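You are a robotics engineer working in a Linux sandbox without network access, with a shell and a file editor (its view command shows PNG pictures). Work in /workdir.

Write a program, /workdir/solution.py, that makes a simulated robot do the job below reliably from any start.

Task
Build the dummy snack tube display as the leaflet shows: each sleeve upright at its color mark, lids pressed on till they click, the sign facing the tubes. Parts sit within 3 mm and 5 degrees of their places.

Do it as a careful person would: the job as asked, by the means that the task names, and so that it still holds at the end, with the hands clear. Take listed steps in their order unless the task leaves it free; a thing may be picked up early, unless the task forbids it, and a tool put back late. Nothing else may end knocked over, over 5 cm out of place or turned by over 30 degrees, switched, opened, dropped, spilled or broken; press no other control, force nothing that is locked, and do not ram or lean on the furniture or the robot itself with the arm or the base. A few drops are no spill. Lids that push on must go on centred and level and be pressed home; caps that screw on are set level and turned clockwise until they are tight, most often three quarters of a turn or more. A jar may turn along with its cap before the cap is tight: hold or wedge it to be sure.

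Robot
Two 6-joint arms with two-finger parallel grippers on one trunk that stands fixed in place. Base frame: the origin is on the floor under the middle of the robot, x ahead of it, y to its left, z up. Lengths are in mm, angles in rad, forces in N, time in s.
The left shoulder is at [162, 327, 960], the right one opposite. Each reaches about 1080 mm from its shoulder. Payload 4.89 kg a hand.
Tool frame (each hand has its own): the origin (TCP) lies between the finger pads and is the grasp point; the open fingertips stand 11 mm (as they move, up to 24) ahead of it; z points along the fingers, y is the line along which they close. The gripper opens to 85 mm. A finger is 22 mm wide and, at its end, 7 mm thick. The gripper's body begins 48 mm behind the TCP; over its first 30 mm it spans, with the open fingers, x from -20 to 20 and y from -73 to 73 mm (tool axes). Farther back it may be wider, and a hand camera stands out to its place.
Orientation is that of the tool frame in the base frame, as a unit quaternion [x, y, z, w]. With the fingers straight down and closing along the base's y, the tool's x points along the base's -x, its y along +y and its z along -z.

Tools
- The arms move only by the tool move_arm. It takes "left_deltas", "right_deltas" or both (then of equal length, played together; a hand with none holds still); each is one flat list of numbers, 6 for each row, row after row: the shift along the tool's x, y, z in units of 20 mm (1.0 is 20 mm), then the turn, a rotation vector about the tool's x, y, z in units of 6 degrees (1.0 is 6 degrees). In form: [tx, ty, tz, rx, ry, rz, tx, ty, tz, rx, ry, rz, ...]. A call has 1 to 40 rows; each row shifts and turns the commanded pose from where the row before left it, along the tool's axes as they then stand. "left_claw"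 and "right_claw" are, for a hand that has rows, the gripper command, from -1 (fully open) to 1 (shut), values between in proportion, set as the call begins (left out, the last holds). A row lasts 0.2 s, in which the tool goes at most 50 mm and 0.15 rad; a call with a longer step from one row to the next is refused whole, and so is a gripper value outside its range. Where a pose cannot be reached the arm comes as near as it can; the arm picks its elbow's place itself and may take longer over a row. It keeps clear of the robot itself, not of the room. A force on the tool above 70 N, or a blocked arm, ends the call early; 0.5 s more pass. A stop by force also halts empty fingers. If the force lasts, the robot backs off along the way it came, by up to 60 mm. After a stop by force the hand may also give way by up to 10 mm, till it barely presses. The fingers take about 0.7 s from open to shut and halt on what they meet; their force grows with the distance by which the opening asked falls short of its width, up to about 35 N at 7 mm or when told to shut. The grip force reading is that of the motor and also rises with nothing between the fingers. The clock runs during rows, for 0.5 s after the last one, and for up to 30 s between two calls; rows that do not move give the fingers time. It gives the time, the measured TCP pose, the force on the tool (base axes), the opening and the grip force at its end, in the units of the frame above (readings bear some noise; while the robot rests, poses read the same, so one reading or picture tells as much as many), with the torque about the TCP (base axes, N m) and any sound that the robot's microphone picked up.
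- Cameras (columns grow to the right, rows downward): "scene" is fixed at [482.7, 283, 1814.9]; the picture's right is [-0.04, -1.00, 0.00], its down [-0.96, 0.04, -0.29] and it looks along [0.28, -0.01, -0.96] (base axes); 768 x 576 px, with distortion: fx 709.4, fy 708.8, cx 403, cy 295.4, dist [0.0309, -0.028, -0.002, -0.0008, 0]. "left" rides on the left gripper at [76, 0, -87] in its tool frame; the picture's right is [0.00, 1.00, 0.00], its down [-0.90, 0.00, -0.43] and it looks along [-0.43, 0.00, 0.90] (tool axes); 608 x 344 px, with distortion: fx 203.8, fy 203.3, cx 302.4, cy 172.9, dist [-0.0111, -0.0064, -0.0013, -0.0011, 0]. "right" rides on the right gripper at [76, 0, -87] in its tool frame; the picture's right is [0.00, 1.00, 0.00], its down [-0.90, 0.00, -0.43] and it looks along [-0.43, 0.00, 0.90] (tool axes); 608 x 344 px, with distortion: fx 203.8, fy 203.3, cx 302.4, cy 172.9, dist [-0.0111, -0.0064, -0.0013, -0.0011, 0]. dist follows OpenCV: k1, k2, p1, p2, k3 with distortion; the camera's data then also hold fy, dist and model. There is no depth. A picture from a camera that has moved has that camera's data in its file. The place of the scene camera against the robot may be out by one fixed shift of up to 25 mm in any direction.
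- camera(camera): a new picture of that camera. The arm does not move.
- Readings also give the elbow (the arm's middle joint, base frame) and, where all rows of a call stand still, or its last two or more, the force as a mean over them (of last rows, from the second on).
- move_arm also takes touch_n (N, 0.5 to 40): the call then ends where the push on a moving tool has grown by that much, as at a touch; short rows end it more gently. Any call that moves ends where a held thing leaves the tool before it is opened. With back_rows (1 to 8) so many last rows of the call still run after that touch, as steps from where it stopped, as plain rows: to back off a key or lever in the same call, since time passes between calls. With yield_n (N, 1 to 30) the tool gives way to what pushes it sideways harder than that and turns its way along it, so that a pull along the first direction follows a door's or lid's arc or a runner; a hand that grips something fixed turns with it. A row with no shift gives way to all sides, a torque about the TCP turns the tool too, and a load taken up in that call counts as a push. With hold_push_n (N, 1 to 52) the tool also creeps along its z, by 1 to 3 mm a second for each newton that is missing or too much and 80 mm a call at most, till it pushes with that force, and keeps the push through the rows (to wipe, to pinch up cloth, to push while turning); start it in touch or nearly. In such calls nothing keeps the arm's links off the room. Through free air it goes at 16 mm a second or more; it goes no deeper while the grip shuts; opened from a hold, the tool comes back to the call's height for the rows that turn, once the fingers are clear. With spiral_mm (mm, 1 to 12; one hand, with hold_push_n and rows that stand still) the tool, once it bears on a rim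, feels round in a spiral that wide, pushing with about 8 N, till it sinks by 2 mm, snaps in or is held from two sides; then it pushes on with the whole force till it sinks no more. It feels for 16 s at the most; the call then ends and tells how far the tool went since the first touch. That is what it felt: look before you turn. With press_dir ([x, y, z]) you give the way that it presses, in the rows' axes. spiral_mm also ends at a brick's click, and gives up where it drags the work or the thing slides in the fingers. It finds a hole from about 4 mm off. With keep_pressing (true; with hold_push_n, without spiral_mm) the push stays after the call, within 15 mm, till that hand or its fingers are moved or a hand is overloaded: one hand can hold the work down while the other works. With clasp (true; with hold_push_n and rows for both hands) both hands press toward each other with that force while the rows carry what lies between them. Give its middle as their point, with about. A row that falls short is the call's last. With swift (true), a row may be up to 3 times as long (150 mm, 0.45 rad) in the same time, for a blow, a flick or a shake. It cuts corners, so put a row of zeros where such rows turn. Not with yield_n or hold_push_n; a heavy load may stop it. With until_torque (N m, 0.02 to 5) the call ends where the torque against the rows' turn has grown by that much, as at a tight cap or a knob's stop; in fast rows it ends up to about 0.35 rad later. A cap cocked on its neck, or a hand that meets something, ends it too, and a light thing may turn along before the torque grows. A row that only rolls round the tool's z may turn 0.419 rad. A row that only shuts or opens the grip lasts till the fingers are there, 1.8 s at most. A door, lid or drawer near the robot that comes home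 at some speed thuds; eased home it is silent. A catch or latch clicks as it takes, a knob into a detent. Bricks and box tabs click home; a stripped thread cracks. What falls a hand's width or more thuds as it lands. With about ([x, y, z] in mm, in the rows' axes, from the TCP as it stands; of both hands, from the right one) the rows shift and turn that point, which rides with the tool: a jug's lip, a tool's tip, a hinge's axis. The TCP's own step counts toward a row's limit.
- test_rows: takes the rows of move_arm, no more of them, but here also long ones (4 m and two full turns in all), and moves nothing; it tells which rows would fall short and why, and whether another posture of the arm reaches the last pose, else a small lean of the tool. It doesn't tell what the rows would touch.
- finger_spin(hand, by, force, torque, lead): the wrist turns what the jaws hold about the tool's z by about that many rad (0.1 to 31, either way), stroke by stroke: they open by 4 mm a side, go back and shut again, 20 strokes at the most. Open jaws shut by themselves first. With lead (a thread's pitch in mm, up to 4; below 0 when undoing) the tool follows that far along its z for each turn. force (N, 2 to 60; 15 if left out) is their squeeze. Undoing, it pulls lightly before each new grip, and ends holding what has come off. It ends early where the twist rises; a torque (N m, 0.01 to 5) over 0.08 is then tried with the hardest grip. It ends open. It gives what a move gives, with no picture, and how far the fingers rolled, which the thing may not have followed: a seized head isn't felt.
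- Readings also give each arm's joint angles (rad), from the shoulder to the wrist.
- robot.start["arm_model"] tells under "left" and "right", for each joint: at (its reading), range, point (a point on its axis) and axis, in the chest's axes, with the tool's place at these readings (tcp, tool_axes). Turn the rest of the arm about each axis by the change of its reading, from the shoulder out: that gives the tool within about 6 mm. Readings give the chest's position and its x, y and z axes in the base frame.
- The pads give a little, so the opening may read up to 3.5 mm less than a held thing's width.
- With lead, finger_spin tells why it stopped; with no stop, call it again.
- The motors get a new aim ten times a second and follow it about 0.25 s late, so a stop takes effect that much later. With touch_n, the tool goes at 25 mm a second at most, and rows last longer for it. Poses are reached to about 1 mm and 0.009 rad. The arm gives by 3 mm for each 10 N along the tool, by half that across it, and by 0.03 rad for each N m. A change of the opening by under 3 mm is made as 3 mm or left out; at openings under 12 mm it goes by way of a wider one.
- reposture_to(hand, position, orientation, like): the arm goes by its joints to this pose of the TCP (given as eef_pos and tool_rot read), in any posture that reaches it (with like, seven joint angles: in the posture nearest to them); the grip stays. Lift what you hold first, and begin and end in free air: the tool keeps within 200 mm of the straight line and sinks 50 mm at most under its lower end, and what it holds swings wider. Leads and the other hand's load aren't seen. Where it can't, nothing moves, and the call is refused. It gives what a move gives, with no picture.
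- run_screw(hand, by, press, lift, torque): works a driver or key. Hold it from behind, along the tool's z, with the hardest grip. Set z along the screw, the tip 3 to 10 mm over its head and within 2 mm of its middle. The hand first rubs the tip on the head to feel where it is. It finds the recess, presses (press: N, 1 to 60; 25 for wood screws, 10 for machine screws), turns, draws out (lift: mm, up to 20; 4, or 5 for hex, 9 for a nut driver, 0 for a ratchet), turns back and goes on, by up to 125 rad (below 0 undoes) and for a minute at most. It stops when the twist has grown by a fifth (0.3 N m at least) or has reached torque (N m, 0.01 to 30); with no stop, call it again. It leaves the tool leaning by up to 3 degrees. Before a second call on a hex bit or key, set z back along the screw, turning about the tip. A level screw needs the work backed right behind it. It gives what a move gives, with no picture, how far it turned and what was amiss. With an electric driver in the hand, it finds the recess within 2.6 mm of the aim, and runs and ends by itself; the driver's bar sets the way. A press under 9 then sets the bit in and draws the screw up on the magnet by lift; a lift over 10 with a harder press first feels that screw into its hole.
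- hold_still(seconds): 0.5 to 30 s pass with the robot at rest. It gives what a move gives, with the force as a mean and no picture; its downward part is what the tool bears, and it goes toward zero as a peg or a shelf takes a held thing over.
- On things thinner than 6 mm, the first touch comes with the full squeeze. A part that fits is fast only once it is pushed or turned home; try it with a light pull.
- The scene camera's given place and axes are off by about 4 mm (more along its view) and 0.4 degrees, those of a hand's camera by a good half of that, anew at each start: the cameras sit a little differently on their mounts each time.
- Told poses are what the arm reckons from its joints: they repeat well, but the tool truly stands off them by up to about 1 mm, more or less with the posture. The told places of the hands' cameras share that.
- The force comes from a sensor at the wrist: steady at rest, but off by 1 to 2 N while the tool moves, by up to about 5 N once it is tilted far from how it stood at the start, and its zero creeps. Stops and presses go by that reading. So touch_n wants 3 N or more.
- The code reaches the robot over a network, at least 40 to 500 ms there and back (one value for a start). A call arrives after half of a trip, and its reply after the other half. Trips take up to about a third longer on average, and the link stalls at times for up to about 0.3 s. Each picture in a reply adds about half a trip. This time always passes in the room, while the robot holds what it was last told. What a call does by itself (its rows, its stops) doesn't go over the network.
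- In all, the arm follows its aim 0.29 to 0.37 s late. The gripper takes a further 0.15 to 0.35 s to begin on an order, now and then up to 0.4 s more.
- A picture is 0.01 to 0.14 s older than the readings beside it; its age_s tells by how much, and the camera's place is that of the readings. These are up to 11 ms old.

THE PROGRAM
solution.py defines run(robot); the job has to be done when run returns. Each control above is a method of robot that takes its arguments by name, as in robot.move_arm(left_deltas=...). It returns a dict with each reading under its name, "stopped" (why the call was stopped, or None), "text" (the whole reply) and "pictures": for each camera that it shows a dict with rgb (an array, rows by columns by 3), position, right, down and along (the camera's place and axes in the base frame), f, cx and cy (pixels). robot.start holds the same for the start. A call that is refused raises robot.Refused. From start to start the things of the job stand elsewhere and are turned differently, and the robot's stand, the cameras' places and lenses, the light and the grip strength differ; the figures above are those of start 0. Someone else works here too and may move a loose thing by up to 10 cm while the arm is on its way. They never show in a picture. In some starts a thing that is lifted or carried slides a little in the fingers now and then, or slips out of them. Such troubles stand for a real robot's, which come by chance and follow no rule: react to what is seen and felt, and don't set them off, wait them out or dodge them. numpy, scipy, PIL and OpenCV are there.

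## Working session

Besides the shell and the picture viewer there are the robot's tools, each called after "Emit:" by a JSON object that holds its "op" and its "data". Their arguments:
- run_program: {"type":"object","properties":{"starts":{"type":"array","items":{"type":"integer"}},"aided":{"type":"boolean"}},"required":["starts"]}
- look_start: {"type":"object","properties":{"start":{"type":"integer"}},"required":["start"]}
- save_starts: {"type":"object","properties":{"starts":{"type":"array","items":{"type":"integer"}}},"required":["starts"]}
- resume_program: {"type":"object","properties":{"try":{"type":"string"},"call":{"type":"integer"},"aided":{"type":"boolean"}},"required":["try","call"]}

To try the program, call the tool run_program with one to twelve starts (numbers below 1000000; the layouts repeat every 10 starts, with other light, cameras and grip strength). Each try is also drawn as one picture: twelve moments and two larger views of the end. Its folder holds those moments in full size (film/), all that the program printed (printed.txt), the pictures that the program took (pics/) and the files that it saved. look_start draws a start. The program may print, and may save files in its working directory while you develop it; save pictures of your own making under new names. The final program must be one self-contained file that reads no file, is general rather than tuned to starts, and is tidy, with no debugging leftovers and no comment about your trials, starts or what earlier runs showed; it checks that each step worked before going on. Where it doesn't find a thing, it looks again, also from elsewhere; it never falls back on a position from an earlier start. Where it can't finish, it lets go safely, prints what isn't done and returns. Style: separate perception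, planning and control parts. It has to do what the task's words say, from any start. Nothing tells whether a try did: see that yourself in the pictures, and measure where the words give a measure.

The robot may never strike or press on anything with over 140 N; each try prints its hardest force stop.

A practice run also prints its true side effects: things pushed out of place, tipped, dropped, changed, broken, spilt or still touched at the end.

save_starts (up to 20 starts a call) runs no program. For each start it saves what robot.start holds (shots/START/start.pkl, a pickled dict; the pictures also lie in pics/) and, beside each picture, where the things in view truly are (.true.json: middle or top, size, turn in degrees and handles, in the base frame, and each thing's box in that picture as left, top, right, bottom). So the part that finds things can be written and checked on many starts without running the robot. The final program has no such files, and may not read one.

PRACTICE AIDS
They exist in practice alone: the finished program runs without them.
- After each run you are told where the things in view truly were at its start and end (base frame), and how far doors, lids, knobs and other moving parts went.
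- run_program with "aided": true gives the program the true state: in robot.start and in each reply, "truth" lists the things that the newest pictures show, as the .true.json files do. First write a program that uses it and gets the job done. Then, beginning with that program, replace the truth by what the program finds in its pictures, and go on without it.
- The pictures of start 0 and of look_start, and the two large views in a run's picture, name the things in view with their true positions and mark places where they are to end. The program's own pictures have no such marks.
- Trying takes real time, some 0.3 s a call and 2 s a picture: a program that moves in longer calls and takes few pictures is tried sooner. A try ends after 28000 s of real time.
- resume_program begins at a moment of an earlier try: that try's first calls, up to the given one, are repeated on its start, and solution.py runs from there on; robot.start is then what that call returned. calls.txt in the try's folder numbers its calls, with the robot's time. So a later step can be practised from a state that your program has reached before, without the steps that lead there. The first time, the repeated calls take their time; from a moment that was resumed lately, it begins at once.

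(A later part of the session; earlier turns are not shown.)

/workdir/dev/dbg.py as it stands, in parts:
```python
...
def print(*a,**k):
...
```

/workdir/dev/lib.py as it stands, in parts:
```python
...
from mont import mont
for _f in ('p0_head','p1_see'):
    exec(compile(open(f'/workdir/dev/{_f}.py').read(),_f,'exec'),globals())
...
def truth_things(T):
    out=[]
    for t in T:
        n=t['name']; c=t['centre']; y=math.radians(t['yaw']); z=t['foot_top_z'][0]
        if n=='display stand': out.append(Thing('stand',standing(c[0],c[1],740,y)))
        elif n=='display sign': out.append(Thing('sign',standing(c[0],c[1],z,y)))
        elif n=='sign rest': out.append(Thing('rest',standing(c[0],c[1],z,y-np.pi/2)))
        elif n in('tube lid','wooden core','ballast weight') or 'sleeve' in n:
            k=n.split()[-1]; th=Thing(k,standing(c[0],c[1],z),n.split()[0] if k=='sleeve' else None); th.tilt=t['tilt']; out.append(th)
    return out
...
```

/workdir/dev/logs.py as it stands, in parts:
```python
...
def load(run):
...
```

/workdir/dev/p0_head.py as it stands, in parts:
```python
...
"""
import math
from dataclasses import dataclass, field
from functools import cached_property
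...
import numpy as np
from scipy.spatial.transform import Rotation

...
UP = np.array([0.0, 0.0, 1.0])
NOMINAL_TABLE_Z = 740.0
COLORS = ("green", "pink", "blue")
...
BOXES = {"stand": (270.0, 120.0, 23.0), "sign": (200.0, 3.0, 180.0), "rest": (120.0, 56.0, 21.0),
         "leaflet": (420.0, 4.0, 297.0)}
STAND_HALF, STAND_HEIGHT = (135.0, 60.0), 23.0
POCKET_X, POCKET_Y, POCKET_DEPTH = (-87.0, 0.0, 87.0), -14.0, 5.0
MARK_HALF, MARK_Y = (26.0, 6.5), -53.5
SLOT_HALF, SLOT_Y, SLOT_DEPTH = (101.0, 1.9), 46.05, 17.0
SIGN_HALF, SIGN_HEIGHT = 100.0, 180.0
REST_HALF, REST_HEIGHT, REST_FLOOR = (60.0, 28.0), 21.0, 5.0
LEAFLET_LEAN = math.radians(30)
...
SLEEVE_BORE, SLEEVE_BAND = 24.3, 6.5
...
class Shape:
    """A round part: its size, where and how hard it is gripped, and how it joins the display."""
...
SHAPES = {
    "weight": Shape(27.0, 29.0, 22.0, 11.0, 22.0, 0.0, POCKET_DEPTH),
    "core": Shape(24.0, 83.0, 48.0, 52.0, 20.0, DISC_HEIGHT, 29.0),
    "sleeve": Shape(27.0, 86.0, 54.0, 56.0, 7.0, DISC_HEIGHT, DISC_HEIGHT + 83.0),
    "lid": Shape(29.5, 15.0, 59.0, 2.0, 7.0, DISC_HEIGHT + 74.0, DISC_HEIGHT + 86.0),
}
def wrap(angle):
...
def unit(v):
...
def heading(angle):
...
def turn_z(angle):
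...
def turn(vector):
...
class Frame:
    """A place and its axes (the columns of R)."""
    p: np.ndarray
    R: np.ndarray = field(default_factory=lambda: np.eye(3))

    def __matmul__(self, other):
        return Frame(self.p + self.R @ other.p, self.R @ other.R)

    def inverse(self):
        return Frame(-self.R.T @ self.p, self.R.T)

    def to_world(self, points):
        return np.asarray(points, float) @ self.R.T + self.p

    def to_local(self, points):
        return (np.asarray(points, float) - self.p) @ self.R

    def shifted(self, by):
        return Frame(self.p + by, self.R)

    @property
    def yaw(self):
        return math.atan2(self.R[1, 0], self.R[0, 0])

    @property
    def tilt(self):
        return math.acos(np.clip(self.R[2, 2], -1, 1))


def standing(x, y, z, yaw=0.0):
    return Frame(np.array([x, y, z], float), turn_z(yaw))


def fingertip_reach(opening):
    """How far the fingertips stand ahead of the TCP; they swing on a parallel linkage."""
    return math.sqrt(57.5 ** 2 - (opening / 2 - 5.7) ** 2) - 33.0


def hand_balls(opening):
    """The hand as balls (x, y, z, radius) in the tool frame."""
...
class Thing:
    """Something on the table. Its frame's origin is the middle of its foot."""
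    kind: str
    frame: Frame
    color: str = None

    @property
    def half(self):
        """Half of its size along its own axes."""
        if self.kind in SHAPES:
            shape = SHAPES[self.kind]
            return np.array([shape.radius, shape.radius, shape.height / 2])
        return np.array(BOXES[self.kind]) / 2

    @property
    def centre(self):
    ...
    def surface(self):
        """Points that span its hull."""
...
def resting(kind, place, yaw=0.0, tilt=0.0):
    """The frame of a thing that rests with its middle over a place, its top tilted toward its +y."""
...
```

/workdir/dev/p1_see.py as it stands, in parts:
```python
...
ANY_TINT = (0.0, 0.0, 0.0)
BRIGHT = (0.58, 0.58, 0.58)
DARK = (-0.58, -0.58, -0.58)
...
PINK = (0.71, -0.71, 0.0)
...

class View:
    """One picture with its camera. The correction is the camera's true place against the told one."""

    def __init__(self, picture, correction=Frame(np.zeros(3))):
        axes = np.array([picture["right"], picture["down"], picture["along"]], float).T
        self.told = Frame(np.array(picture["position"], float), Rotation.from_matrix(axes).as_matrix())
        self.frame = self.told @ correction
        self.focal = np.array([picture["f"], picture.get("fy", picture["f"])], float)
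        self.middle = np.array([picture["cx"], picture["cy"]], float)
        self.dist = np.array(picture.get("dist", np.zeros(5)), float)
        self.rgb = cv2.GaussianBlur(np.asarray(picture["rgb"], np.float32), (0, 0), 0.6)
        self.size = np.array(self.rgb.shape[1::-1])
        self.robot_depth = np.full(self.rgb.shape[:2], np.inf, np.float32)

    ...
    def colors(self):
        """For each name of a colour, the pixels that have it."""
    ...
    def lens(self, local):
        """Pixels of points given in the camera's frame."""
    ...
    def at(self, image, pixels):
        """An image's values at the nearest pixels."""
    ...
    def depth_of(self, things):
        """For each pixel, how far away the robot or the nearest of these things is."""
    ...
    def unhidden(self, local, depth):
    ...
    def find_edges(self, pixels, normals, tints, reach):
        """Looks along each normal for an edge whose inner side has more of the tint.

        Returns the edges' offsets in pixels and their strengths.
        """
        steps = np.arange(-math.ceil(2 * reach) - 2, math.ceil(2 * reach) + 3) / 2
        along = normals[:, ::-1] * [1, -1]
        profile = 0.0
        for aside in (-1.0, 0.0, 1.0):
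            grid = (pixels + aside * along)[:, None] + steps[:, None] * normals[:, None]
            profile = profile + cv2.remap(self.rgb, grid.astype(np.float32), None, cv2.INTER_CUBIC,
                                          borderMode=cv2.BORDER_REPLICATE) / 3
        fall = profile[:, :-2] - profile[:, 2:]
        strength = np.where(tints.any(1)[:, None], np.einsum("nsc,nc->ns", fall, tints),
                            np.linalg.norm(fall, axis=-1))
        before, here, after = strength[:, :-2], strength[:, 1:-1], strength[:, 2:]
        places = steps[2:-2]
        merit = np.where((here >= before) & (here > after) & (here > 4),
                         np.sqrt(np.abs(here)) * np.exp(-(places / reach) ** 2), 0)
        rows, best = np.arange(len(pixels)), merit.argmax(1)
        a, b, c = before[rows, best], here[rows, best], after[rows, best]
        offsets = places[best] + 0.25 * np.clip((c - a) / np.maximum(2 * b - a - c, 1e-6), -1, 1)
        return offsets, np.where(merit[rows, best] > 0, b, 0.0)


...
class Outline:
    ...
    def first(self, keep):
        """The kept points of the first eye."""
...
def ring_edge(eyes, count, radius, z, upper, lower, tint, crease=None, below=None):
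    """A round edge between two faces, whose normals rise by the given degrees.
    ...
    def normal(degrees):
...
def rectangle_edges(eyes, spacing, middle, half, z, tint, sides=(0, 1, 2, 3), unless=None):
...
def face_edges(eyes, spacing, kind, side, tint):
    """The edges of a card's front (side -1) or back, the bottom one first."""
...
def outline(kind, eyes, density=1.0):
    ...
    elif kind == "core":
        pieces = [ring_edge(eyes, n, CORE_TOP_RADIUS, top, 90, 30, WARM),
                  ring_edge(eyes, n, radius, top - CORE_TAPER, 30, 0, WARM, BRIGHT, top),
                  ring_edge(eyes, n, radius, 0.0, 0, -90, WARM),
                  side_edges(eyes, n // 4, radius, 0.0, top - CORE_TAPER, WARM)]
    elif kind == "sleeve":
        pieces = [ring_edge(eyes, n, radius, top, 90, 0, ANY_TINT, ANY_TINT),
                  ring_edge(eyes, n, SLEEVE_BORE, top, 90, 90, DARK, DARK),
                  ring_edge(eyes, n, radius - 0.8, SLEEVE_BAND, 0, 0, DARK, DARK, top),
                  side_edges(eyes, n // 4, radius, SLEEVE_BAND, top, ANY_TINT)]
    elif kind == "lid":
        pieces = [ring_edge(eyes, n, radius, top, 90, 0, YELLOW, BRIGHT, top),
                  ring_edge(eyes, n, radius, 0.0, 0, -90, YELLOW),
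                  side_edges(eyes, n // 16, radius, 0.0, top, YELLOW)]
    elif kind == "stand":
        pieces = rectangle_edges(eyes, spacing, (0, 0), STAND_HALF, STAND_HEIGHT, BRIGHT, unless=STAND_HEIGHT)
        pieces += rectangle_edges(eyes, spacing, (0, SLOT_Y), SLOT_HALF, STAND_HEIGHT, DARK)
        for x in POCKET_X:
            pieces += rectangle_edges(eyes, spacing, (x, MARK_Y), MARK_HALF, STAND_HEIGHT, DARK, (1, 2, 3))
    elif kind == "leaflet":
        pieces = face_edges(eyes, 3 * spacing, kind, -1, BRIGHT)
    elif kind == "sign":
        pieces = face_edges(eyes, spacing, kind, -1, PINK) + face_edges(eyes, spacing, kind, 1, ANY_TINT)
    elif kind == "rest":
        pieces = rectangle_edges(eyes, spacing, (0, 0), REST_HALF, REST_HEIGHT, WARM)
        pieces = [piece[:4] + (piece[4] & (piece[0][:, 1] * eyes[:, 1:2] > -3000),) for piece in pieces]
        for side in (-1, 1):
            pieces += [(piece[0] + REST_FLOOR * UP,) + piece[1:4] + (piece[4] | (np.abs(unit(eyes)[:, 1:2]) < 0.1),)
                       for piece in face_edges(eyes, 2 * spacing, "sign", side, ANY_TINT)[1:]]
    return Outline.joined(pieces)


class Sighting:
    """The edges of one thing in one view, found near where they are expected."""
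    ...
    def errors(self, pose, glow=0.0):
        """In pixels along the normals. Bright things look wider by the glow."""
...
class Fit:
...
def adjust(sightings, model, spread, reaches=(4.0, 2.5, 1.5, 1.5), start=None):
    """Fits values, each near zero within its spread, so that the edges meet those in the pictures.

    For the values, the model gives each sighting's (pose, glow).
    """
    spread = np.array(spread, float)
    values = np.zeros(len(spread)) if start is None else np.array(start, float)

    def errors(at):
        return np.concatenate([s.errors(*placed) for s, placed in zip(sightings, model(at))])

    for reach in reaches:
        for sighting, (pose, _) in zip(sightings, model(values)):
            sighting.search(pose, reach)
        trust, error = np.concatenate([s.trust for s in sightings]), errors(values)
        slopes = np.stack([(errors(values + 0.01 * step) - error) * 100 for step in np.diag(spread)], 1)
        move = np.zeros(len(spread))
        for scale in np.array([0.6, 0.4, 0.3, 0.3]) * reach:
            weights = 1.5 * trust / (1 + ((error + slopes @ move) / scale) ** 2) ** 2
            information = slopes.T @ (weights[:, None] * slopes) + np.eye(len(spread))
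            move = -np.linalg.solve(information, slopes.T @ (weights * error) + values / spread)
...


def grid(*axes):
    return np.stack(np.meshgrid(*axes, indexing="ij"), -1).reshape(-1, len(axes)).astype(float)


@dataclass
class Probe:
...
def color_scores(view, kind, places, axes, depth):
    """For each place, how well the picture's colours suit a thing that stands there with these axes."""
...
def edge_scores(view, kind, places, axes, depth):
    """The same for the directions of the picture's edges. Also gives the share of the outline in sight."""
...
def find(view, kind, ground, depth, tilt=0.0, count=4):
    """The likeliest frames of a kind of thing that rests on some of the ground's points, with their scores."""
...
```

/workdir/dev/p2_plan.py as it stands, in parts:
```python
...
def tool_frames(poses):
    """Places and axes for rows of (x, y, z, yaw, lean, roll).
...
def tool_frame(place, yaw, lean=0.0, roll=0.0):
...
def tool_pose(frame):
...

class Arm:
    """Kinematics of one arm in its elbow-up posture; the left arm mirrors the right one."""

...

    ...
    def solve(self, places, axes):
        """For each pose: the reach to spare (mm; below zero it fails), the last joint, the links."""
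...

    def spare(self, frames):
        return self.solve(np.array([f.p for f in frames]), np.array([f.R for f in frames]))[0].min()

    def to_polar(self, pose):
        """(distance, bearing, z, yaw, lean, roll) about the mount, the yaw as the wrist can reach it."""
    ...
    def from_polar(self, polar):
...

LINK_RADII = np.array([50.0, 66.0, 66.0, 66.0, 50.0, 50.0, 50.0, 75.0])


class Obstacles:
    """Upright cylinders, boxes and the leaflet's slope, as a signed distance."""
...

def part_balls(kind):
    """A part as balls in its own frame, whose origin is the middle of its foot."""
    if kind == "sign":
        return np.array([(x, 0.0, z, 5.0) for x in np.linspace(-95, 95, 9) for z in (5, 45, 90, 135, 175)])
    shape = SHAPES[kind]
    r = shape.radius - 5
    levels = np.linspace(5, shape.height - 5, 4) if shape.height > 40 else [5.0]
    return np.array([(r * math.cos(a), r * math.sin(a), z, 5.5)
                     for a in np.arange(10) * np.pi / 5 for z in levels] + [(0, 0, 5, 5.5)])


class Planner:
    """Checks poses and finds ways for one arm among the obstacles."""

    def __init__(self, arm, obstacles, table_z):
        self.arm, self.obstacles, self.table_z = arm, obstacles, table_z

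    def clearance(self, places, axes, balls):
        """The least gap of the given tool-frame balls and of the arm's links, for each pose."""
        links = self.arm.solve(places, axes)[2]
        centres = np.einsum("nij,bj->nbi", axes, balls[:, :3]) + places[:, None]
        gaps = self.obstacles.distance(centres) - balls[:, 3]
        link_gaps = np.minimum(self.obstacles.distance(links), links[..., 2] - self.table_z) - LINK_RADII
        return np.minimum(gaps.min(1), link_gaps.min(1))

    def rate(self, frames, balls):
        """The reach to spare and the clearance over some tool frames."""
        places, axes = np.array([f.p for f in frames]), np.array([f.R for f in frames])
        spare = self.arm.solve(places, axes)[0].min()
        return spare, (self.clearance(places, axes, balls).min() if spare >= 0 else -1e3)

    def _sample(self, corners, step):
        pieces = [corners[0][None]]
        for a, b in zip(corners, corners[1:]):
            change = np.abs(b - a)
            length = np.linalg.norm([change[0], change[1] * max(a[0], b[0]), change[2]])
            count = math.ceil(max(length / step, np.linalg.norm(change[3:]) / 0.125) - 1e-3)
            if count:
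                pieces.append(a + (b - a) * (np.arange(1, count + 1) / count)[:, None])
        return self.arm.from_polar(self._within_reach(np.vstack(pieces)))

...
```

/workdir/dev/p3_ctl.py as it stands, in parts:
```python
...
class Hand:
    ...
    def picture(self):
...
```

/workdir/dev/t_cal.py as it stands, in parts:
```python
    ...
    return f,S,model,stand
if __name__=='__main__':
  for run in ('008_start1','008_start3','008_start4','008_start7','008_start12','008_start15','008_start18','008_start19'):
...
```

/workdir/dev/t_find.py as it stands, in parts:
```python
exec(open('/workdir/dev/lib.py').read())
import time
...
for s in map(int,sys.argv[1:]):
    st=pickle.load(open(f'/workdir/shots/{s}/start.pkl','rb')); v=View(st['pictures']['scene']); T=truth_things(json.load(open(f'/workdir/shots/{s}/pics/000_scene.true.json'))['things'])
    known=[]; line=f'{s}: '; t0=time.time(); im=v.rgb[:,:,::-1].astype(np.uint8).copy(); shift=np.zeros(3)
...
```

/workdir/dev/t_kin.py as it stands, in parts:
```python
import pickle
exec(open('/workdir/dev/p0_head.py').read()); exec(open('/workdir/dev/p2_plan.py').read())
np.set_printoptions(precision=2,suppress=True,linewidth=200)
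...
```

```bash
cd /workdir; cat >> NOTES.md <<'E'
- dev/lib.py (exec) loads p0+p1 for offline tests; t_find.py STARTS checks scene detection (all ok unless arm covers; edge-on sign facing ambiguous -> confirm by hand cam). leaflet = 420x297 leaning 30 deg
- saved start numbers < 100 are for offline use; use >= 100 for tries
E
python - <<'E'
s=open('/workdir/dev/p0_head.py').read()
s=s.replace('''    color: str = None

    @property
    def half''','''    error: float = 30.0     # how well its place is known
    votes: np.ndarray = field(default_factory=lambda: np.zeros(len(COLORS)))

    @property
    def color(self):
        """A sleeve's colour, once enough of its side has been seen."""
        return COLORS[self.votes.argmax()] if self.votes.max() > 5 + 0.7 * self.votes.sum() else None

    @property
    def upright(self):
        return self.frame.tilt < 0.1

    @property
    def half''')
s=s.replace('"weight": Shape(27.0, 29.0, 22.0, 11.0,','"weight": Shape(27.0, 29.0, 22.0, 12.0,')
s=s.replace('''def standing(''','''ORIGIN = Frame(np.zeros(3))


def standing(''')
s=s.replace('''def fingertip_reach''','''def grid(*axes):
    return np.stack(np.meshgrid(*axes, indexing="ij"), -1).reshape(-1, len(axes)).astype(float)


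def fingertip_reach''')
s=s.replace('''    @property
    def yaw(self):''','''    def turned(self, vector, about):
        """Turned by a rotation vector in the base's axes about a point."""
        spin = turn(vector)
        return Frame(about + spin @ (self.p - about), spin @ self.R)

    def carry(self, balls):
        """Balls (x, y, z, radius) given in this frame, in the base's."""
        return np.c_[self.to_world(balls[:, :3]), balls[:, 3]]

    @property
    def yaw(self):''')
s=s.replace('import math\n','import itertools\nimport math\n').replace('from scipy.spatial.transform','from scipy.sparse.csgraph import dijkstra\nfrom scipy.spatial.transform')
open('/workdir/dev/p0_head.py','w').write(s)

s=open('/workdir/dev/p1_see.py').read()
s=s.replace('''def grid(*axes):
    return np.stack(np.meshgrid(*axes, indexing="ij"), -1).reshape(-1, len(axes)).astype(float)


''','')
s=s.replace('correction=Frame(np.zeros(3))):\n        axes = np.array([picture["right"], picture["down"], picture["along"]], float).T\n        self.told = Frame(np.array(picture["position"], float), Rotation.from_matrix(axes).as_matrix())\n','correction=ORIGIN):\n        self.told = camera_frame(picture)\n')
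s=s.replace('class View:','''def camera_frame(picture):
    axes = np.array([picture["right"], picture["down"], picture["along"]], float).T
    return Frame(np.array(picture["position"], float), Rotation.from_matrix(axes).as_matrix())


class View:''')
s=s.replace('''            grid = (pixels + aside * along)[:, None] + steps[:, None] * normals[:, None]
            profile = profile + cv2.remap(self.rgb, grid.astype''','''            samples = (pixels + aside * along)[:, None] + steps[:, None] * normals[:, None]
            profile = profile + cv2.remap(self.rgb, samples.astype''')
s=s.replace('''                  ring_edge(eyes, n, radius - 0.8, SLEEVE_BAND, 0, 0, DARK, DARK, top),
''','''                  ring_edge(eyes, n, radius - 0.8, SLEEVE_BAND, 0, 0, DARK, DARK, top),
''')
s=s.replace('''        pieces = face_edges(eyes, spacing, kind, -1, PINK) + face_edges(eyes, spacing, kind, 1, ANY_TINT)
''','''        pieces = face_edges(eyes, spacing, kind, -1, PINK) + face_edges(eyes, spacing, kind, 1, ANY_TINT)
        pieces += rectangle_edges(eyes, spacing, (0, 0), (SIGN_HALF, BOXES[kind][1] / 2), SIGN_HEIGHT, BRIGHT, (0, 2))
''')
open('/workdir/dev/p1_see.py','w').write(s)
E
cat > dev/p1_world.py <<'E'


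def small_motion(values):
    return Frame(np.array(values[:3], float), turn(values[3:6]))


def refit(sightings, frame, pivot, spread, reaches=(4.0, 2.5, 1.5, 1.5)):
    """Fits a thing's frame to its edges. Returns the frame and the fit.

    The spread tells how far it may shift along and turn about the pivot's axes, and the glow.
    """
    free = np.flatnonzero(spread)

    def placed(values):
        full = np.zeros(7)
        full[free] = values
        return pivot @ small_motion(full) @ pivot.inverse() @ frame, full[6]

    def model(values):
        moved, glow = placed(values)
        return [(sighting.view.frame.inverse() @ moved, glow) for sighting in sightings]

    fit = adjust(sightings, model, np.array(spread, float)[free], reaches)
    return placed(fit.values)[0], fit


def rate(view, kind, frame, depth):
    """How well a thing with this frame suits the picture, and the share of its outline that is in sight."""
    edges, share = edge_scores(view, kind, frame.p[None], frame.R, depth)
    return edges[0] * math.sqrt(color_scores(view, kind, frame.p[None], frame.R, depth)[0]), share[0]


def color_counts(view, frame, points, normals, depth):
    """How many of a thing's points, of those that face the camera, show each of the sleeves' colours."""
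    local = view.frame.to_local(frame.to_world(points))
    seen = view.unhidden(local, depth) & ((unit(frame.to_local(view.frame.p) - points) * normals).sum(-1) > 0.08)
    return np.array([(view.at(view.colors[name], view.lens(local)) & seen).sum() for name in COLORS], float)


def side_colors(view, sleeve, depth, heights=(20, 35, 50, 65, 75)):
    normals = np.array([heading(angle) for angle in np.arange(36) * np.pi / 18 for _ in heights])
    points = SHAPES["sleeve"].radius * normals + np.outer(np.tile(heights, 36), UP)
    return color_counts(view, sleeve.frame, points, normals, depth)


FOUND = 0.6         # the least score of a thing that is found anew
STILL_THERE = 0.42  # the least score of a thing that is seen where it is expected


class World:
    """What is known of the table, kept up to date from the pictures."""

    def __init__(self):
        self.table_z = NOMINAL_TABLE_Z
        self.corrections = {"scene": ORIGIN, "left": ORIGIN, "right": ORIGIN}
        self.stand = self.leaflet = self.rest = self.sign = None
        self.marks = None               # the colour at each pocket
        self.loose = []                 # the parts that are not yet in the display
        self.stacks = ([], [], [])      # the parts at each pocket, from the bottom up
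        self.held = None
        self.trodden = []               # places on which things have stood: the table spans them

    def things(self, without=()):
        every = [self.stand, self.leaflet, self.rest, self.sign, *self.loose, *itertools.chain(*self.stacks)]
        return [thing for thing in every if thing and thing is not self.held and thing not in without]

    def lacking(self, kind):
        """How many parts of a kind are unaccounted for."""
        return 3 - sum(thing.kind == kind for thing in itertools.chain(self.loose, *self.stacks))

    def is_complete(self):
        return self.stand and self.sign and not any(self.lacking(kind) for kind in SHAPES)

    def pocket(self, index):
        """The middle of a pocket's floor."""
        return self.stand.frame.to_world([POCKET_X[index], POCKET_Y, STAND_HEIGHT - POCKET_DEPTH])

    def seat(self, index, kind):
        """Where the foot of the next part at a pocket belongs: centred on the part that is there."""
        stack = self.stacks[index]
        middle = stack[-1].frame.p if stack else self.pocket(index)
        return np.r_[middle[:2], self.pocket(index)[2] + SHAPES[kind].seat]

    def slot(self):
        """The frame of the sign once it is home."""
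        return self.stand.frame @ Frame(np.array([0.0, SLOT_Y, STAND_HEIGHT - SLOT_DEPTH]))

    def ground(self, step, near=None, within=750.0):
        """A grid of points on the table's plane, or on the stand where that is."""
        if near is None and self.stand is None:
            return grid(np.arange(350, 1200, step), np.arange(-1150, 1150, step), [self.table_z])
        middle = (self.stand.frame.p if near is None else near)[:2]
        offsets = grid(*[np.arange(-within, within, step)] * 2)
        offsets = offsets[np.linalg.norm(offsets, axis=1) < within]
        points = np.c_[middle + offsets, np.full(len(offsets), self.table_z)]
        if self.stand:
            points[self.stand.distance(points + UP) < 0, 2] += STAND_HEIGHT
        return points

    def move_stand(self, frame):
        """The parts in the display go along."""
        change = frame @ self.stand.frame.inverse()
        for thing in [self.stand, *itertools.chain(*self.stacks)]:
            thing.frame = change @ thing.frame

    # ---- finding what is not known

    def survey(self, view, error, near=None, within=750.0):
        """Looks for all that is unaccounted for."""
        if self.stand is None:
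            self.stand = self._find_one(view, "stand", self.ground(8.0), error)
            if self.stand is None:
                return
        if self.leaflet is None:
            self.leaflet = self._find_one(view, "leaflet", self.ground(12.0, within=600.0), error, LEAFLET_LEAN)
        if self.rest is None and self.sign is None:
            ground = self.ground(7.0, near, within)
            self.rest = self._find_one(view, "rest", ground[ground[:, 2] < self.table_z + 1], error, least=0.55)
            self.sign = self.rest and Thing("sign", self.rest.frame.shifted(REST_FLOOR * UP), error)
        self._find_parts(view, self.ground(3.0 if error < 2 else 4.0, near, within), error)

    def _find_one(self, view, kind, ground, error, tilt=0.0, least=0.65):
        found = find(view, kind, ground, view.depth_of(self.things()), tilt, 3)
        return Thing(kind, found[0][1], error) if found and found[0][0] > least else None

    def _find_parts(self, view, ground, error):
        depth = view.depth_of(self.things())
        found = [(score, Thing(kind, frame, error)) for kind in SHAPES if self.lacking(kind)
                 for score, frame in find(view, kind, ground, depth, 0.0, self.lacking(kind) + 4)]
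        for score, part in sorted(found, key=lambda pair: -pair[0]):
            crowded = any(thing.distance(part.centre) < 8 for thing in self.things())
            if score > FOUND and self.lacking(part.kind) and not crowded:
                self.loose.append(part)
                self.measure(view, part, error)
                self.trodden.append(part.frame.p)

    # ---- following what is known

    def measure(self, view, part, error):
        """Fits a resting part anew. Tells whether it is there, or None if too little of it is in sight."""
        depth = view.depth_of(self.things([part]))
        if rate(view, part.kind, part.frame, depth)[1] < 0.45:
            return None
        slack = 1.5 * max(part.error, error) + 1
        pixels = slack * view.focal[0] / np.linalg.norm(part.centre - view.frame.p)
        frame, _ = refit([Sighting(view, part.kind, depth)], part.frame, Frame(part.centre),
                         [slack, slack, 0, 0, 0, 0 if part.upright else 0.1, 0], (np.clip(pixels, 3, 7), 2.5, 1.5, 1.5))
        score, share = rate(view, part.kind, frame, depth)
        if score < STILL_THERE:
            return False if share > 0.75 and score < 0.3 else None
        if error <= part.error + 0.3 or np.linalg.norm(frame.p - part.frame.p) > slack:
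            part.frame, part.error = frame, error
        if part.kind == "sleeve":
            part.votes = part.votes + side_colors(view, part, depth)
        return True

    def review(self, view, error_at):
        """Checks the loose parts that are well in sight, and looks for those that are gone.

        error_at gives the view's error for a place. Returns the parts that were seen.
        """
        seen = []
        for part in [part for part in self.loose if part is not self.held]:
            error = error_at(part.centre)
            there = self.measure(view, part, error) if error < 6 else None
            if there:
                seen.append(part)
            elif there is False:
                self.loose.remove(part)
                self._find_parts(view, self.ground(3.0, part.centre, 150.0), error + 1)
        return seen

    def measure_stand(self, view, also=()):
        """Fits the stand anew in a hand's view, searching for it if it has been moved."""
        depth = view.depth_of(self.things() + list(also))
        for searched in (False, True):
            frame = self.stand.frame
            if searched:
                ground = grid(*[np.arange(-130, 131, 8.0)] * 2, [0]) + frame.p
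                found = find(view, "stand", ground, depth, 0.0, 2)
                if not found or found[0][0] < 0.5:
                    return False
                frame = found[0][1]
            height = 1.0 if self.stand.error < 2 else 4.0
            frame, fit = refit([Sighting(view, "stand", depth)], frame, frame, [3, 3, height, 0, 0, 0.02, 0.3],
                               (6.0, 3.0, 2.0, 1.5, 1.5))
            if fit.match > 0.6 and fit.count > 50 and fit.spread[:2].max() < 0.8:
                self.move_stand(frame)
                return True
        return False

    def calibrate_hand(self, name, views):
        """Fits the stand, the table's height and the true place of a hand's camera to several views."""
        stand = self.stand.frame
        sightings = [Sighting(view, "stand", view.depth_of(self.things())) for view in views]

        def placed(values):
            return Frame(stand.p + values[:3], turn_z(values[3]) @ stand.R)

        def model(values):
            frame, correction = placed(values), small_motion(values[4:10])
            return [((view.told @ correction @ small_motion(own)).inverse() @ frame, own[6])
                    for view, own in zip(views, values[10:].reshape(-1, 7))]

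        each_view = [0.2, 0.2, 0.2, 0.0007, 0.0007, 0.0007, 0.4]
        fit = adjust(sightings, model, [6, 6, 6, 0.03, 3, 3, 3, 0.006, 0.006, 0.006] + each_view * len(views),
                     (9.0, 6.0, 3.0, 2.0, 1.5, 1.5))
        if fit.match < 0.75:
            return False
        self.corrections[name] = small_motion(fit.values[4:10])
        self.move_stand(placed(fit.values))
        self.stand.error, self.table_z = 0.5, self.stand.frame.p[2]
        for view in views:
            view.frame = view.told @ self.corrections[name]
        return True

    def align_scene(self, view, stand_as_seen):
        """Corrects the scene camera, and all that it has found, by the stand's true place."""
        shift = self.stand.frame.p - stand_as_seen
        for thing in self.things([self.stand]):
            thing.frame, thing.error = thing.frame.shifted(shift), 4.0
        rough = view.frame = view.frame.shifted(shift)
        fit = adjust([Sighting(view, "stand", view.depth_of(self.things()))],
                     lambda values: [((rough @ small_motion(values)).inverse() @ self.stand.frame, values[6])],
                     [15, 15, 15, 0.005, 0.005, 0.005, 0.3], (3.0, 2.0, 1.5))
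        if fit.match > 0.5:
            view.frame = rough @ small_motion(fit.values)
        self.corrections["scene"] = view.told.inverse() @ view.frame
        for thing, tilt in [(self.leaflet, LEAFLET_LEAN), (self.rest, 0.0)] + [(part, 0.0) for part in self.loose]:
            if thing:
                ray = rough.to_local(thing.centre) @ view.frame.R.T
                place = view.frame.p + ray * (thing.centre[2] - view.frame.p[2]) / ray[2]
                thing.frame = resting(thing.kind, np.r_[place[:2], self.table_z], thing.frame.yaw, tilt)
        if self.rest:
            self.sign.frame = self.rest.frame.shifted(REST_FLOOR * UP)
        self.trodden = [thing.frame.p for thing in self.things()]

    def read_marks(self, views):
        counts = np.zeros((3, len(COLORS)))
        for view in views:
            depth = view.depth_of(self.things())
            for index, x in enumerate(POCKET_X):
                points = grid(x + np.linspace(-20, 20, 5), MARK_Y + np.array([-2, 2]), [STAND_HEIGHT])
                counts[index] += color_counts(view, self.stand.frame, points, UP, depth)
        order = max(itertools.permutations(range(3)), key=lambda order: counts[range(3), order].sum())
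        if (counts[range(3), order] > 5).sum() >= 2:
            self.marks = [COLORS[index] for index in order]
        return self.marks

    def measure_held(self, view, tool, grip):
        """The held part's frame in the tool's: the given one unless it has slid. None if it isn't seen."""
        kind, before = self.held.kind, tool @ grip
        sighting = Sighting(view, kind, view.robot_depth)
        pads = tool @ Frame(np.array([0.0, 0.0, 8.0]))
        tries = [refit([sighting], before, pads, [2, 0.3, 2, 0.004, 0.025, 0, 0], (3.0, 2.0, 1.5, 1.5))]
        change = sighting.errors(view.frame.inverse() @ before) - sighting.errors(view.frame.inverse() @ tries[0][0])
        good = rate(view, kind, before, view.robot_depth)[0] > STILL_THERE
        if good and np.average(change ** 2, weights=sighting.trust + 1e-6) < 0.55 ** 2:
            return grip
        slides = grid(np.arange(-15, 16, 1.5), [0], np.arange(-9, 19, 1.5))
        for angle in np.radians(np.arange(-15, 16, 3)):
            tipped = before.turned(angle * tool.R[:, 1], pads.p)
            places = tipped.p + slides @ tool.R.T
            best = edge_scores(view, kind, places, tipped.R, view.robot_depth)[0].argmax()
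            tries.append(refit([sighting], Frame(places[best], tipped.R), pads, [2, 0.3, 2, 0.004, 0.025, 0, 0],
                               (2.5, 1.5, 1.5)))

        def merit(pair):
            turned = np.linalg.norm(pair[0].R - before.R)
            return pair[1].match - 0.3 * turned - 0.004 * np.linalg.norm(pads.to_local(pair[0].p) - pads.to_local(before.p))

        frame, fit = max(tries, key=merit)
        return tool.inverse() @ frame if fit.match > 0.3 else None

    def measure_placed(self, view, part):
        """Fits a part that has just been let go on the stand. Tells whether it is seen there."""
        depth = view.depth_of([thing for thing in self.things([part])
                               if np.linalg.norm((thing.frame.p - part.frame.p)[:2]) > 20])
        frame, fit = refit([Sighting(view, part.kind, depth)], part.frame, Frame(part.centre),
                           [1.5, 1.5, 1.5, 0, 0, 0, 0], (3.5, 2.0, 1.5, 1.5))
        part.frame = frame
        return edge_scores(view, part.kind, frame.p[None], frame.R, depth)[0][0] > 0.35 and fit.match > 0.25

    def measure_sign(self, views):
        """Fits the upright sign to some views, turning its frame round if it faces the other way."""
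        depths = [view.depth_of(self.things([self.sign])) for view in views]
        faces = grid(np.linspace(-85, 85, 8), [0], np.linspace(30, 170, 6))
        pink = [sum(color_counts(view, self.sign.frame, faces, np.array([0, side, 0]), depth)[COLORS.index("pink")]
                    for view, depth in zip(views, depths)) for side in (-1, 1)]
        if max(pink) < 8:
            return False
        frame = self.sign.frame if pink[0] > pink[1] else self.sign.frame @ standing(0, 0, 0, np.pi)
        sightings = [Sighting(view, "sign", depth) for view, depth in zip(views, depths)]
        slack = self.sign.error + 2
        frame, fit = refit(sightings, frame, frame, [slack, slack, 0.7, 0.04, 0.003, 0.05, 0],
                           (14.0, 9.0, 5.0, 3.0, 2.0, 1.5) if slack > 4 else (6.0, 3.0, 2.0, 1.5))
        if fit.match < 0.35 or fit.count < 60:
            return False
        self.sign.frame, self.sign.error = frame, 1.0
        return True
E
python - <<'E'
s=open('/workdir/dev/p2_plan.py').read()
a=s.index('LINK_RADII ='); b=s.index('def part_balls'); c=s.index('class Planner:')
head=s[:a].replace('''    def spare(self, frames):
        return self.solve(np.array([f.p for f in frames]), np.array([f.R for f in frames]))[0].min()

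''','''    def balls(self, tool):
        """The arm's links as balls in the base frame."""
        links = np.vstack([self.solve(tool.p[None], tool.R[None])[2][0], self.mount])
        along = np.linspace(0, len(links) - 1, 41)
        return np.stack([np.interp(along, np.arange(len(links)), column)
                         for column in (*links.T, np.r_[LINK_RADII, 70.0])], 1)

    def parked(self, bearing=0.6, distance=380.0):
        """A tool frame high and near the mount, swung outward by the bearing."""
        return tool_frame(self.mount + distance * heading(-bearing * self.mirror[1]) + 140 * UP, 0.0)

''').replace('class Arm:','LINK_RADII = np.array([50.0, 66.0, 66.0, 66.0, 50.0, 50.0, 50.0, 75.0])\n\n\nclass Arm:')
new=head+'''def part_balls(kind):
    """A part as balls in its own frame."""
    if kind == "sign":
        points = np.r_[grid(np.linspace(-96, 96, 13), [0], [4]), grid(np.linspace(-96, 96, 7), [0], (35, 70, 105, 140, 176))]
        return np.c_[points, np.full(len(points), 4.0)]
    shape = SHAPES[kind]
    levels = np.linspace(5, shape.height - 5, 4) if shape.height > 40 else [5.0]
    points = [(shape.radius - 5) * heading(angle) + z * UP for angle in np.arange(10) * np.pi / 5 for z in levels]
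    return np.c_[points + [5 * UP], np.full(len(points) + 1, 5.5)]


FAR = 45.0          # gaps beyond this are not told apart
SAFE_HEIGHT = 104.0  # over the table; no loose part stands this tall


class Planner:
    """Checks poses and finds ways for one arm among the things on the table."""

    def __init__(self, arm, things, table_z):
        self.arm, self.table_z = arm, table_z
        self.things = [(thing, thing.surface().min(0), thing.surface().max(0)) for thing in things]

    def check(self, places, axes, balls):
        """For each pose: the reach to spare, the least gap to any thing, and each ball's height over the table."""
        spare, _, links = self.arm.solve(places, axes)
        centres = np.concatenate([np.einsum("nij,bj->nbi", axes, balls[:, :3]) + places[:, None], links], 1)
        radii = np.broadcast_to(np.r_[balls[:, 3], LINK_RADII], centres.shape[:2])
        heights = centres[..., 2] - radii - self.table_z
        low, high = centres - (radii + FAR)[..., None], centres + (radii + FAR)[..., None]
        least, most = low.min((0, 1)), high.max((0, 1))
        gaps = np.full(radii.shape, FAR)
        for thing, thing_low, thing_high in self.things:
            if (least < thing_high).all() and (most > thing_low).all():
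                near = ((low < thing_high) & (high > thing_low)).all(-1)
                gaps[near] = np.minimum(gaps[near], thing.distance(centres[near]) - radii[near])
        return spare, gaps.min(1), heights

    def rate(self, choices, balls):
        """For each choice, a list of tool frames: the least reach to spare and the least gap.

        The fingertips may come down to the table.
        """
        frames = list(itertools.chain(*choices))
        spare, gaps, heights = self.check(np.array([f.p for f in frames]), np.array([f.R for f in frames]), balls)
        heights[:, :len(balls)] += 12.0 * (balls[:, 3] <= 4)
        gaps = np.minimum(gaps, heights.min(1))
        return spare.reshape(len(choices), -1).min(1), gaps.reshape(len(choices), -1).min(1)

    def sees(self, eye, target):
        """Whether nothing stands between a place and the surroundings of a target."""
        line = np.linspace(eye, target + 45 * unit(eye - target), 40)
        return all(thing.distance(line).min() > 6 for thing, _, _ in self.things)

    def _sample(self, corners, step):
        """Poses along polar corners; each corner comes twice, so that the arm does not cut it."""
        pieces = []
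        for a, b in zip(corners, corners[1:]):
            change = np.abs(b - a)
            length = np.linalg.norm([change[0], change[1] * max(a[0], b[0]), change[2]])
            count = max(1, math.ceil(max(length / step, np.linalg.norm(change[3:]) / min(0.125, step / 200))))
            pieces.append(np.linspace(a, b, count + 1))
        return self.arm.from_polar(self._within_reach(np.vstack(pieces)))

    def _within_reach(self, polar):
        """Draws polar poses in toward the mount as far as the arm's length asks."""
        polar = np.array(polar)
        for _ in range(4):
            links = self.arm.solve(*tool_frames(self.arm.from_polar(polar)))[2]
            beyond = np.linalg.norm(links[:, 3] - self.arm.mount, axis=1) - self.arm.longest
            if beyond.max() <= -0.2:
                break
            polar[:, 0] -= np.where(beyond > -0.2, 1.1 * (beyond + 0.5), 0)
        return polar

    def _waypoints(self, a, b, lowest):
        """Polar poses through which a way from a to b may lead."""
        random = np.random.default_rng(0)
        top = max(a[2], b[2])
        points = []
        for end in (a, b):
            for z in {a[2], b[2], top + 30, top + 70, top + 130, top + 200}:
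                points += [np.r_[distance, end[1], z, turned[3:]] for turned in (a, b)
                           for distance in (end[0], end[0] - 130, 470.0)]
        for share in random.uniform(-0.1, 1.1, 260):
            point = a + share * (b - a)
            point[3:] = (a + np.clip(share + random.normal(0, 0.3), 0, 1) * (b - a))[3:]
            point[:2] += random.normal(0, (90, 0.12))
            point[2] = random.choice([lowest, lowest + 24, random.uniform(lowest, top + 120)])
            point[3] += random.normal(0, 0.25)
            points.append(point)
        return self._within_reach(points)

    def way(self, start, goal, balls, margin, floor, keep_low=False):
        """Polar corners of a free way between two tool frames, or None.

        All balls stay the floor's height over the table. With keep_low the way rather leads round
        things than over them, so that a part that slips out has not far to fall.
        """
        a, b = self.arm.to_polar(tool_pose(start)), self.arm.to_polar(tool_pose(goal))
        ends = np.array([start.p, goal.p])
        end_spare, end_gaps, end_heights = self.check(ends, np.array([start.R, goal.R]), balls)
        end_heights = end_heights.min(1)

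        def free(poses):
            places, axes = tool_frames(poses)
            spare, gaps, heights = self.check(places, axes, balls)
            away = np.linalg.norm(places[:, None] - ends, axis=-1)
            return ((spare >= np.minimum(0, (end_spare - 0.5 + 0.1 * away).min(1)))
                    & (gaps >= np.minimum(margin, (end_gaps - 1 + 0.2 * away).min(1)))
                    & (heights.min(1) >= np.minimum(floor, (end_heights - 1 + 0.5 * away).min(1))))

        def passable(corners):
            poses = self._sample(corners, 12.0)
            return free(poses).all() and np.abs(np.diff(self.arm.solve(*tool_frames(poses))[1])).max() < 1

        if not keep_low and passable([a, b]):
            return [a, b]
        lowest = (ends[:, 2] - end_heights).max() + floor + 4
        points = self._waypoints(a, b, lowest)
        points = np.vstack([a, b, points[free(self.arm.from_polar(points))]])
        poses = self.arm.from_polar(points) * [1, 1, 1, 90, 120, 120]
        lengths = np.linalg.norm(poses[:, None] - poses, axis=-1)
        dearness = 1 + keep_low * np.clip((poses[:, 2] - lowest) / 35, 0, 3)
        costs = lengths * (dearness[:, None] + dearness) / 2 + 25
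        rough = np.ones(costs.shape, bool)
        for attempt in range(350):
            if attempt == 150:
                costs = np.where(costs > 0, lengths / (dearness[:, None] + dearness) + 25, 0)
            before = dijkstra(costs, indices=1, return_predecessors=True)[1]
            if before[0] < 0:
                return None
            route = [0]
            while route[-1] != 1:
                route.append(before[route[-1]])
            for i, j in zip(route, route[1:]):
                if rough[i, j] and not passable(points[[i, j]]):
                    costs[i, j] = costs[j, i] = 0
                    break
                rough[i, j] = rough[j, i] = False
            else:
                return list(points[route])
        return None

    def frames_along(self, corners, step):
        return [Frame(p, R) for p, R in zip(*tool_frames(self._sample(corners, step)))][1:]

    def viewpoints(self, target, distance, yaws, leans, margin):
        """The (yaw, lean, tool frame)s from which the hand's camera has a free view of a target."""
        choices = []
        for yaw, lean in itertools.product(yaws, leans):
            tool = tool_frame(np.zeros(3), yaw, lean)
            choices.append((yaw, lean, tool.shifted(target - tool.to_world(CAMERA_PLACE + distance * CAMERA_AIM))))
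        spare, gaps, heights = self.check(np.array([c[2].p for c in choices]), np.array([c[2].R for c in choices]),
                                          hand_balls(85.0))
        good = (spare > 12) & (gaps >= margin) & (heights.min(1) > SAFE_HEIGHT)
        return [c for c, ok in zip(choices, good) if ok and self.sees(c[2].to_world(CAMERA_PLACE), target)]


CAMERA_PLACE = np.array([76.0, 0.0, -87.0])
CAMERA_AIM = unit(np.array([-0.25, 0.0, 0.97]))    # the middle of what the fingers leave free
HOVER = 11.0                                       # over the height at which a part meets its place
YAWS = np.radians(np.arange(0, 360, 10))
LEAN_COSTS = {0: 0, -12: 6, 12: 9, -20: 12, 20: 14, -28: 20, 28: 22, -35: 28, 35: 30, -42: 36, 42: 38}


def backed(tool, distance):
    return tool.shifted(-distance * tool.R[:, 2])


def grasp_of(kind, lean):
    """The tool's frame in that of a round part that it holds."""
    shape = SHAPES[kind]
    axes = tool_frame(np.zeros(3), 0.0, lean).R
    tip = fingertip_reach(shape.grip_width)
    if shape.height > 40:
        pad, height = np.array([0, 0, tip - 15.0]), shape.tip_height + 15.0
    else:
        pad = np.array([13.0 * lean, 0, tip])
        height = shape.tip_height + (11 - abs(pad[0])) * abs(math.sin(lean))
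    return Frame(height * UP - axes @ pad, axes)


@dataclass
class Move:
    """How one hand takes a part and brings it over its goal. All frames but the goal are the tool's."""
    part: Thing
    opening: float
    look: Frame
    pick: Frame
    lift: Frame
    hover: Frame
    goal: Frame
    cost: float
    way: list = None


def look_pose(pick, table_z):
    """Back from a grasp until the fingers are over all loose parts."""
    rise = table_z + SAFE_HEIGHT + 24 - pick.p[2]
    return backed(pick, max(55.0, rise / -pick.R[2, 2]))


def lift_pose(arm, pick, height):
    """Straight up from a grasp, or back along the fingers where the arm doesn't reach that."""
    above = pick.shifted(height * UP)
    return above if arm.solve(above.p[None], above.R[None])[0][0] > 2 else backed(pick, height / -pick.R[2, 2])


def pose_costs(planner, choices, balls, least_gap):
    """What each choice of tool frames costs for being tight or far; infinite where it can't be done."""
    spare, gaps = planner.rate(choices, balls)
    costs = 2.0 * np.maximum(least_gap + 9 - gaps, 0) + 0.3 * (FAR - gaps) + 0.8 * np.maximum(14 - spare, 0)
    return np.where((spare > 1) & (gaps > least_gap), costs, np.inf)


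def first_with_way(planner, moves):
    """The cheapest of the moves whose part can be carried."""
    for move in sorted(moves, key=lambda move: move.cost)[:8]:
        kind = move.part.kind
        grip = move.pick.inverse() @ move.part.frame
        width = SHAPES[kind].grip_width if kind in SHAPES else BOXES[kind][1]
        balls = np.vstack([hand_balls(width), grip.carry(part_balls(kind))])
        move.way = planner.way(move.lift, move.hover, balls, 13.0, 16.0, keep_low=True)
        if move.way:
            return move
    return None


def plan_part(arm, world, part, place, drop, beneath=(), tilt=0.0):
    """A move that brings a round part to a place, which it meets the drop's height before it is home."""
    shape = SHAPES[part.kind]
    planner = Planner(arm, world.things([part]), world.table_z)
    at_goal = Planner(arm, world.things([part, *beneath]), world.table_z)
    rise = 20.0 if part.frame.p[2] > world.table_z or not part.upright else 20.0
    moves = []
    for degrees, lean_cost in LEAN_COSTS.items():
        grasp = grasp_of(part.kind, math.radians(degrees))
        picks = [part.frame @ standing(0, 0, 0, yaw) @ grasp for yaw in YAWS]
        ways_in = [[pick, backed(pick, 20), backed(pick, 45), look_pose(pick, world.table_z),
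                    lift_pose(arm, pick, rise)] for pick in picks]
        openings = (min(shape.grip_width + 24, 85), shape.grip_width + 10)
        taking = np.array([pose_costs(planner, ways_in, hand_balls(opening), 3.0) + extra
                           for opening, extra in zip(openings, (0, 12))])
        goals = [resting(part.kind, place, yaw, tilt) for yaw in YAWS]
        ways_out = [[goal @ grasp, (goal @ grasp).shifted((drop + HOVER) * UP), backed(goal @ grasp, 25),
                     backed(goal @ grasp, 60)] for goal in goals]
        giving = pose_costs(at_goal, ways_out, hand_balls(shape.grip_width + 12), 2.0)
        turns = [np.array([arm.to_polar(tool_pose(choice[0]))[3] for choice in choices]) for choices in (ways_in, ways_out)]
        costs = lean_cost + taking.min(0)[:, None] + giving + 3.0 * np.abs(turns[0][:, None] - turns[1])
        for _ in range(2):
            i, j = np.unravel_index(costs.argmin(), costs.shape)
            if np.isfinite(costs[i, j]):
                moves.append(Move(part, openings[taking[:, i].argmin()], ways_in[i][3], picks[i], ways_in[i][4],
                                  ways_out[j][1], goals[j], costs[i, j]))
                costs[np.abs(wrap(YAWS - YAWS[i])) < 0.6] = np.inf
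        if moves and min(move.cost for move in moves) < lean_cost + 25:
            move = first_with_way(planner, moves)
            if move:
                return move
            moves = []
    return first_with_way(planner, moves)


def free_places(world, part, arm):
    """Places on the table with room for a part, well within an arm's reach, the nearest first."""
    hull = cv2.convexHull(np.array(world.trodden, np.float32)[:, :2])
    places = np.array([p for p in world.ground(25.0) if cv2.pointPolygonTest(hull, (p[0], p[1]), False) >= 0])
    places[:, 2] = world.table_z
    room = np.min([thing.distance(places + z * UP) for thing in world.things([part]) for z in (8, 80)], axis=0)
    far = np.linalg.norm((places - arm.mount)[:, :2], axis=1)
    costs = np.linalg.norm(places - part.centre, axis=1) + 4 * np.maximum(110 - room, 0) + 3 * np.maximum(far - 780, 0)
    costs[(room < 52) | (far > 890)] = np.inf
    chosen = []
    while len(chosen) < 5 and np.isfinite(costs.min()):
        chosen.append(places[costs.argmin()])
        costs[np.linalg.norm(places - chosen[-1], axis=1) < 80] = np.inf
    return chosen


def plan_press(arm, world, top):
    """The frame of the shut hand whose fingertips touch the middle of a lid's top."""
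    planner, best = Planner(arm, world.things(), world.table_z), (np.inf, None)
    for degrees in (0, -10, 10, -20, 20, -30):
        lean = math.radians(degrees)
        tip = np.array([11.0 * np.sign(lean), 0.0, fingertip_reach(0.0)])
        tools = [tool_frame(np.zeros(3), yaw, lean) for yaw in YAWS]
        tools = [tool.shifted(top - tool.R @ tip) for tool in tools]
        costs = pose_costs(planner, [[tool.shifted(10 * UP), tool.shifted(40 * UP)] for tool in tools], hand_balls(0.0), 4.0)
        costs += abs(degrees) + np.abs(arm.solve(np.array([t.p for t in tools]), np.array([t.R for t in tools]))[1])
        if costs.min() < best[0]:
            best = (costs.min(), tools[costs.argmin()])
    return best[1]


SIGN_TILT = math.radians(5)     # within its plane, so that one corner finds the slot first
SIGN_INSET = 6.0                # of that corner from its place along the slot


def sign_grasps():
    """(cost, end, the tool's frame in the sign's) for grips of the top edge near one of its ends."""
    grasps = []
    sign = Thing("sign", ORIGIN)
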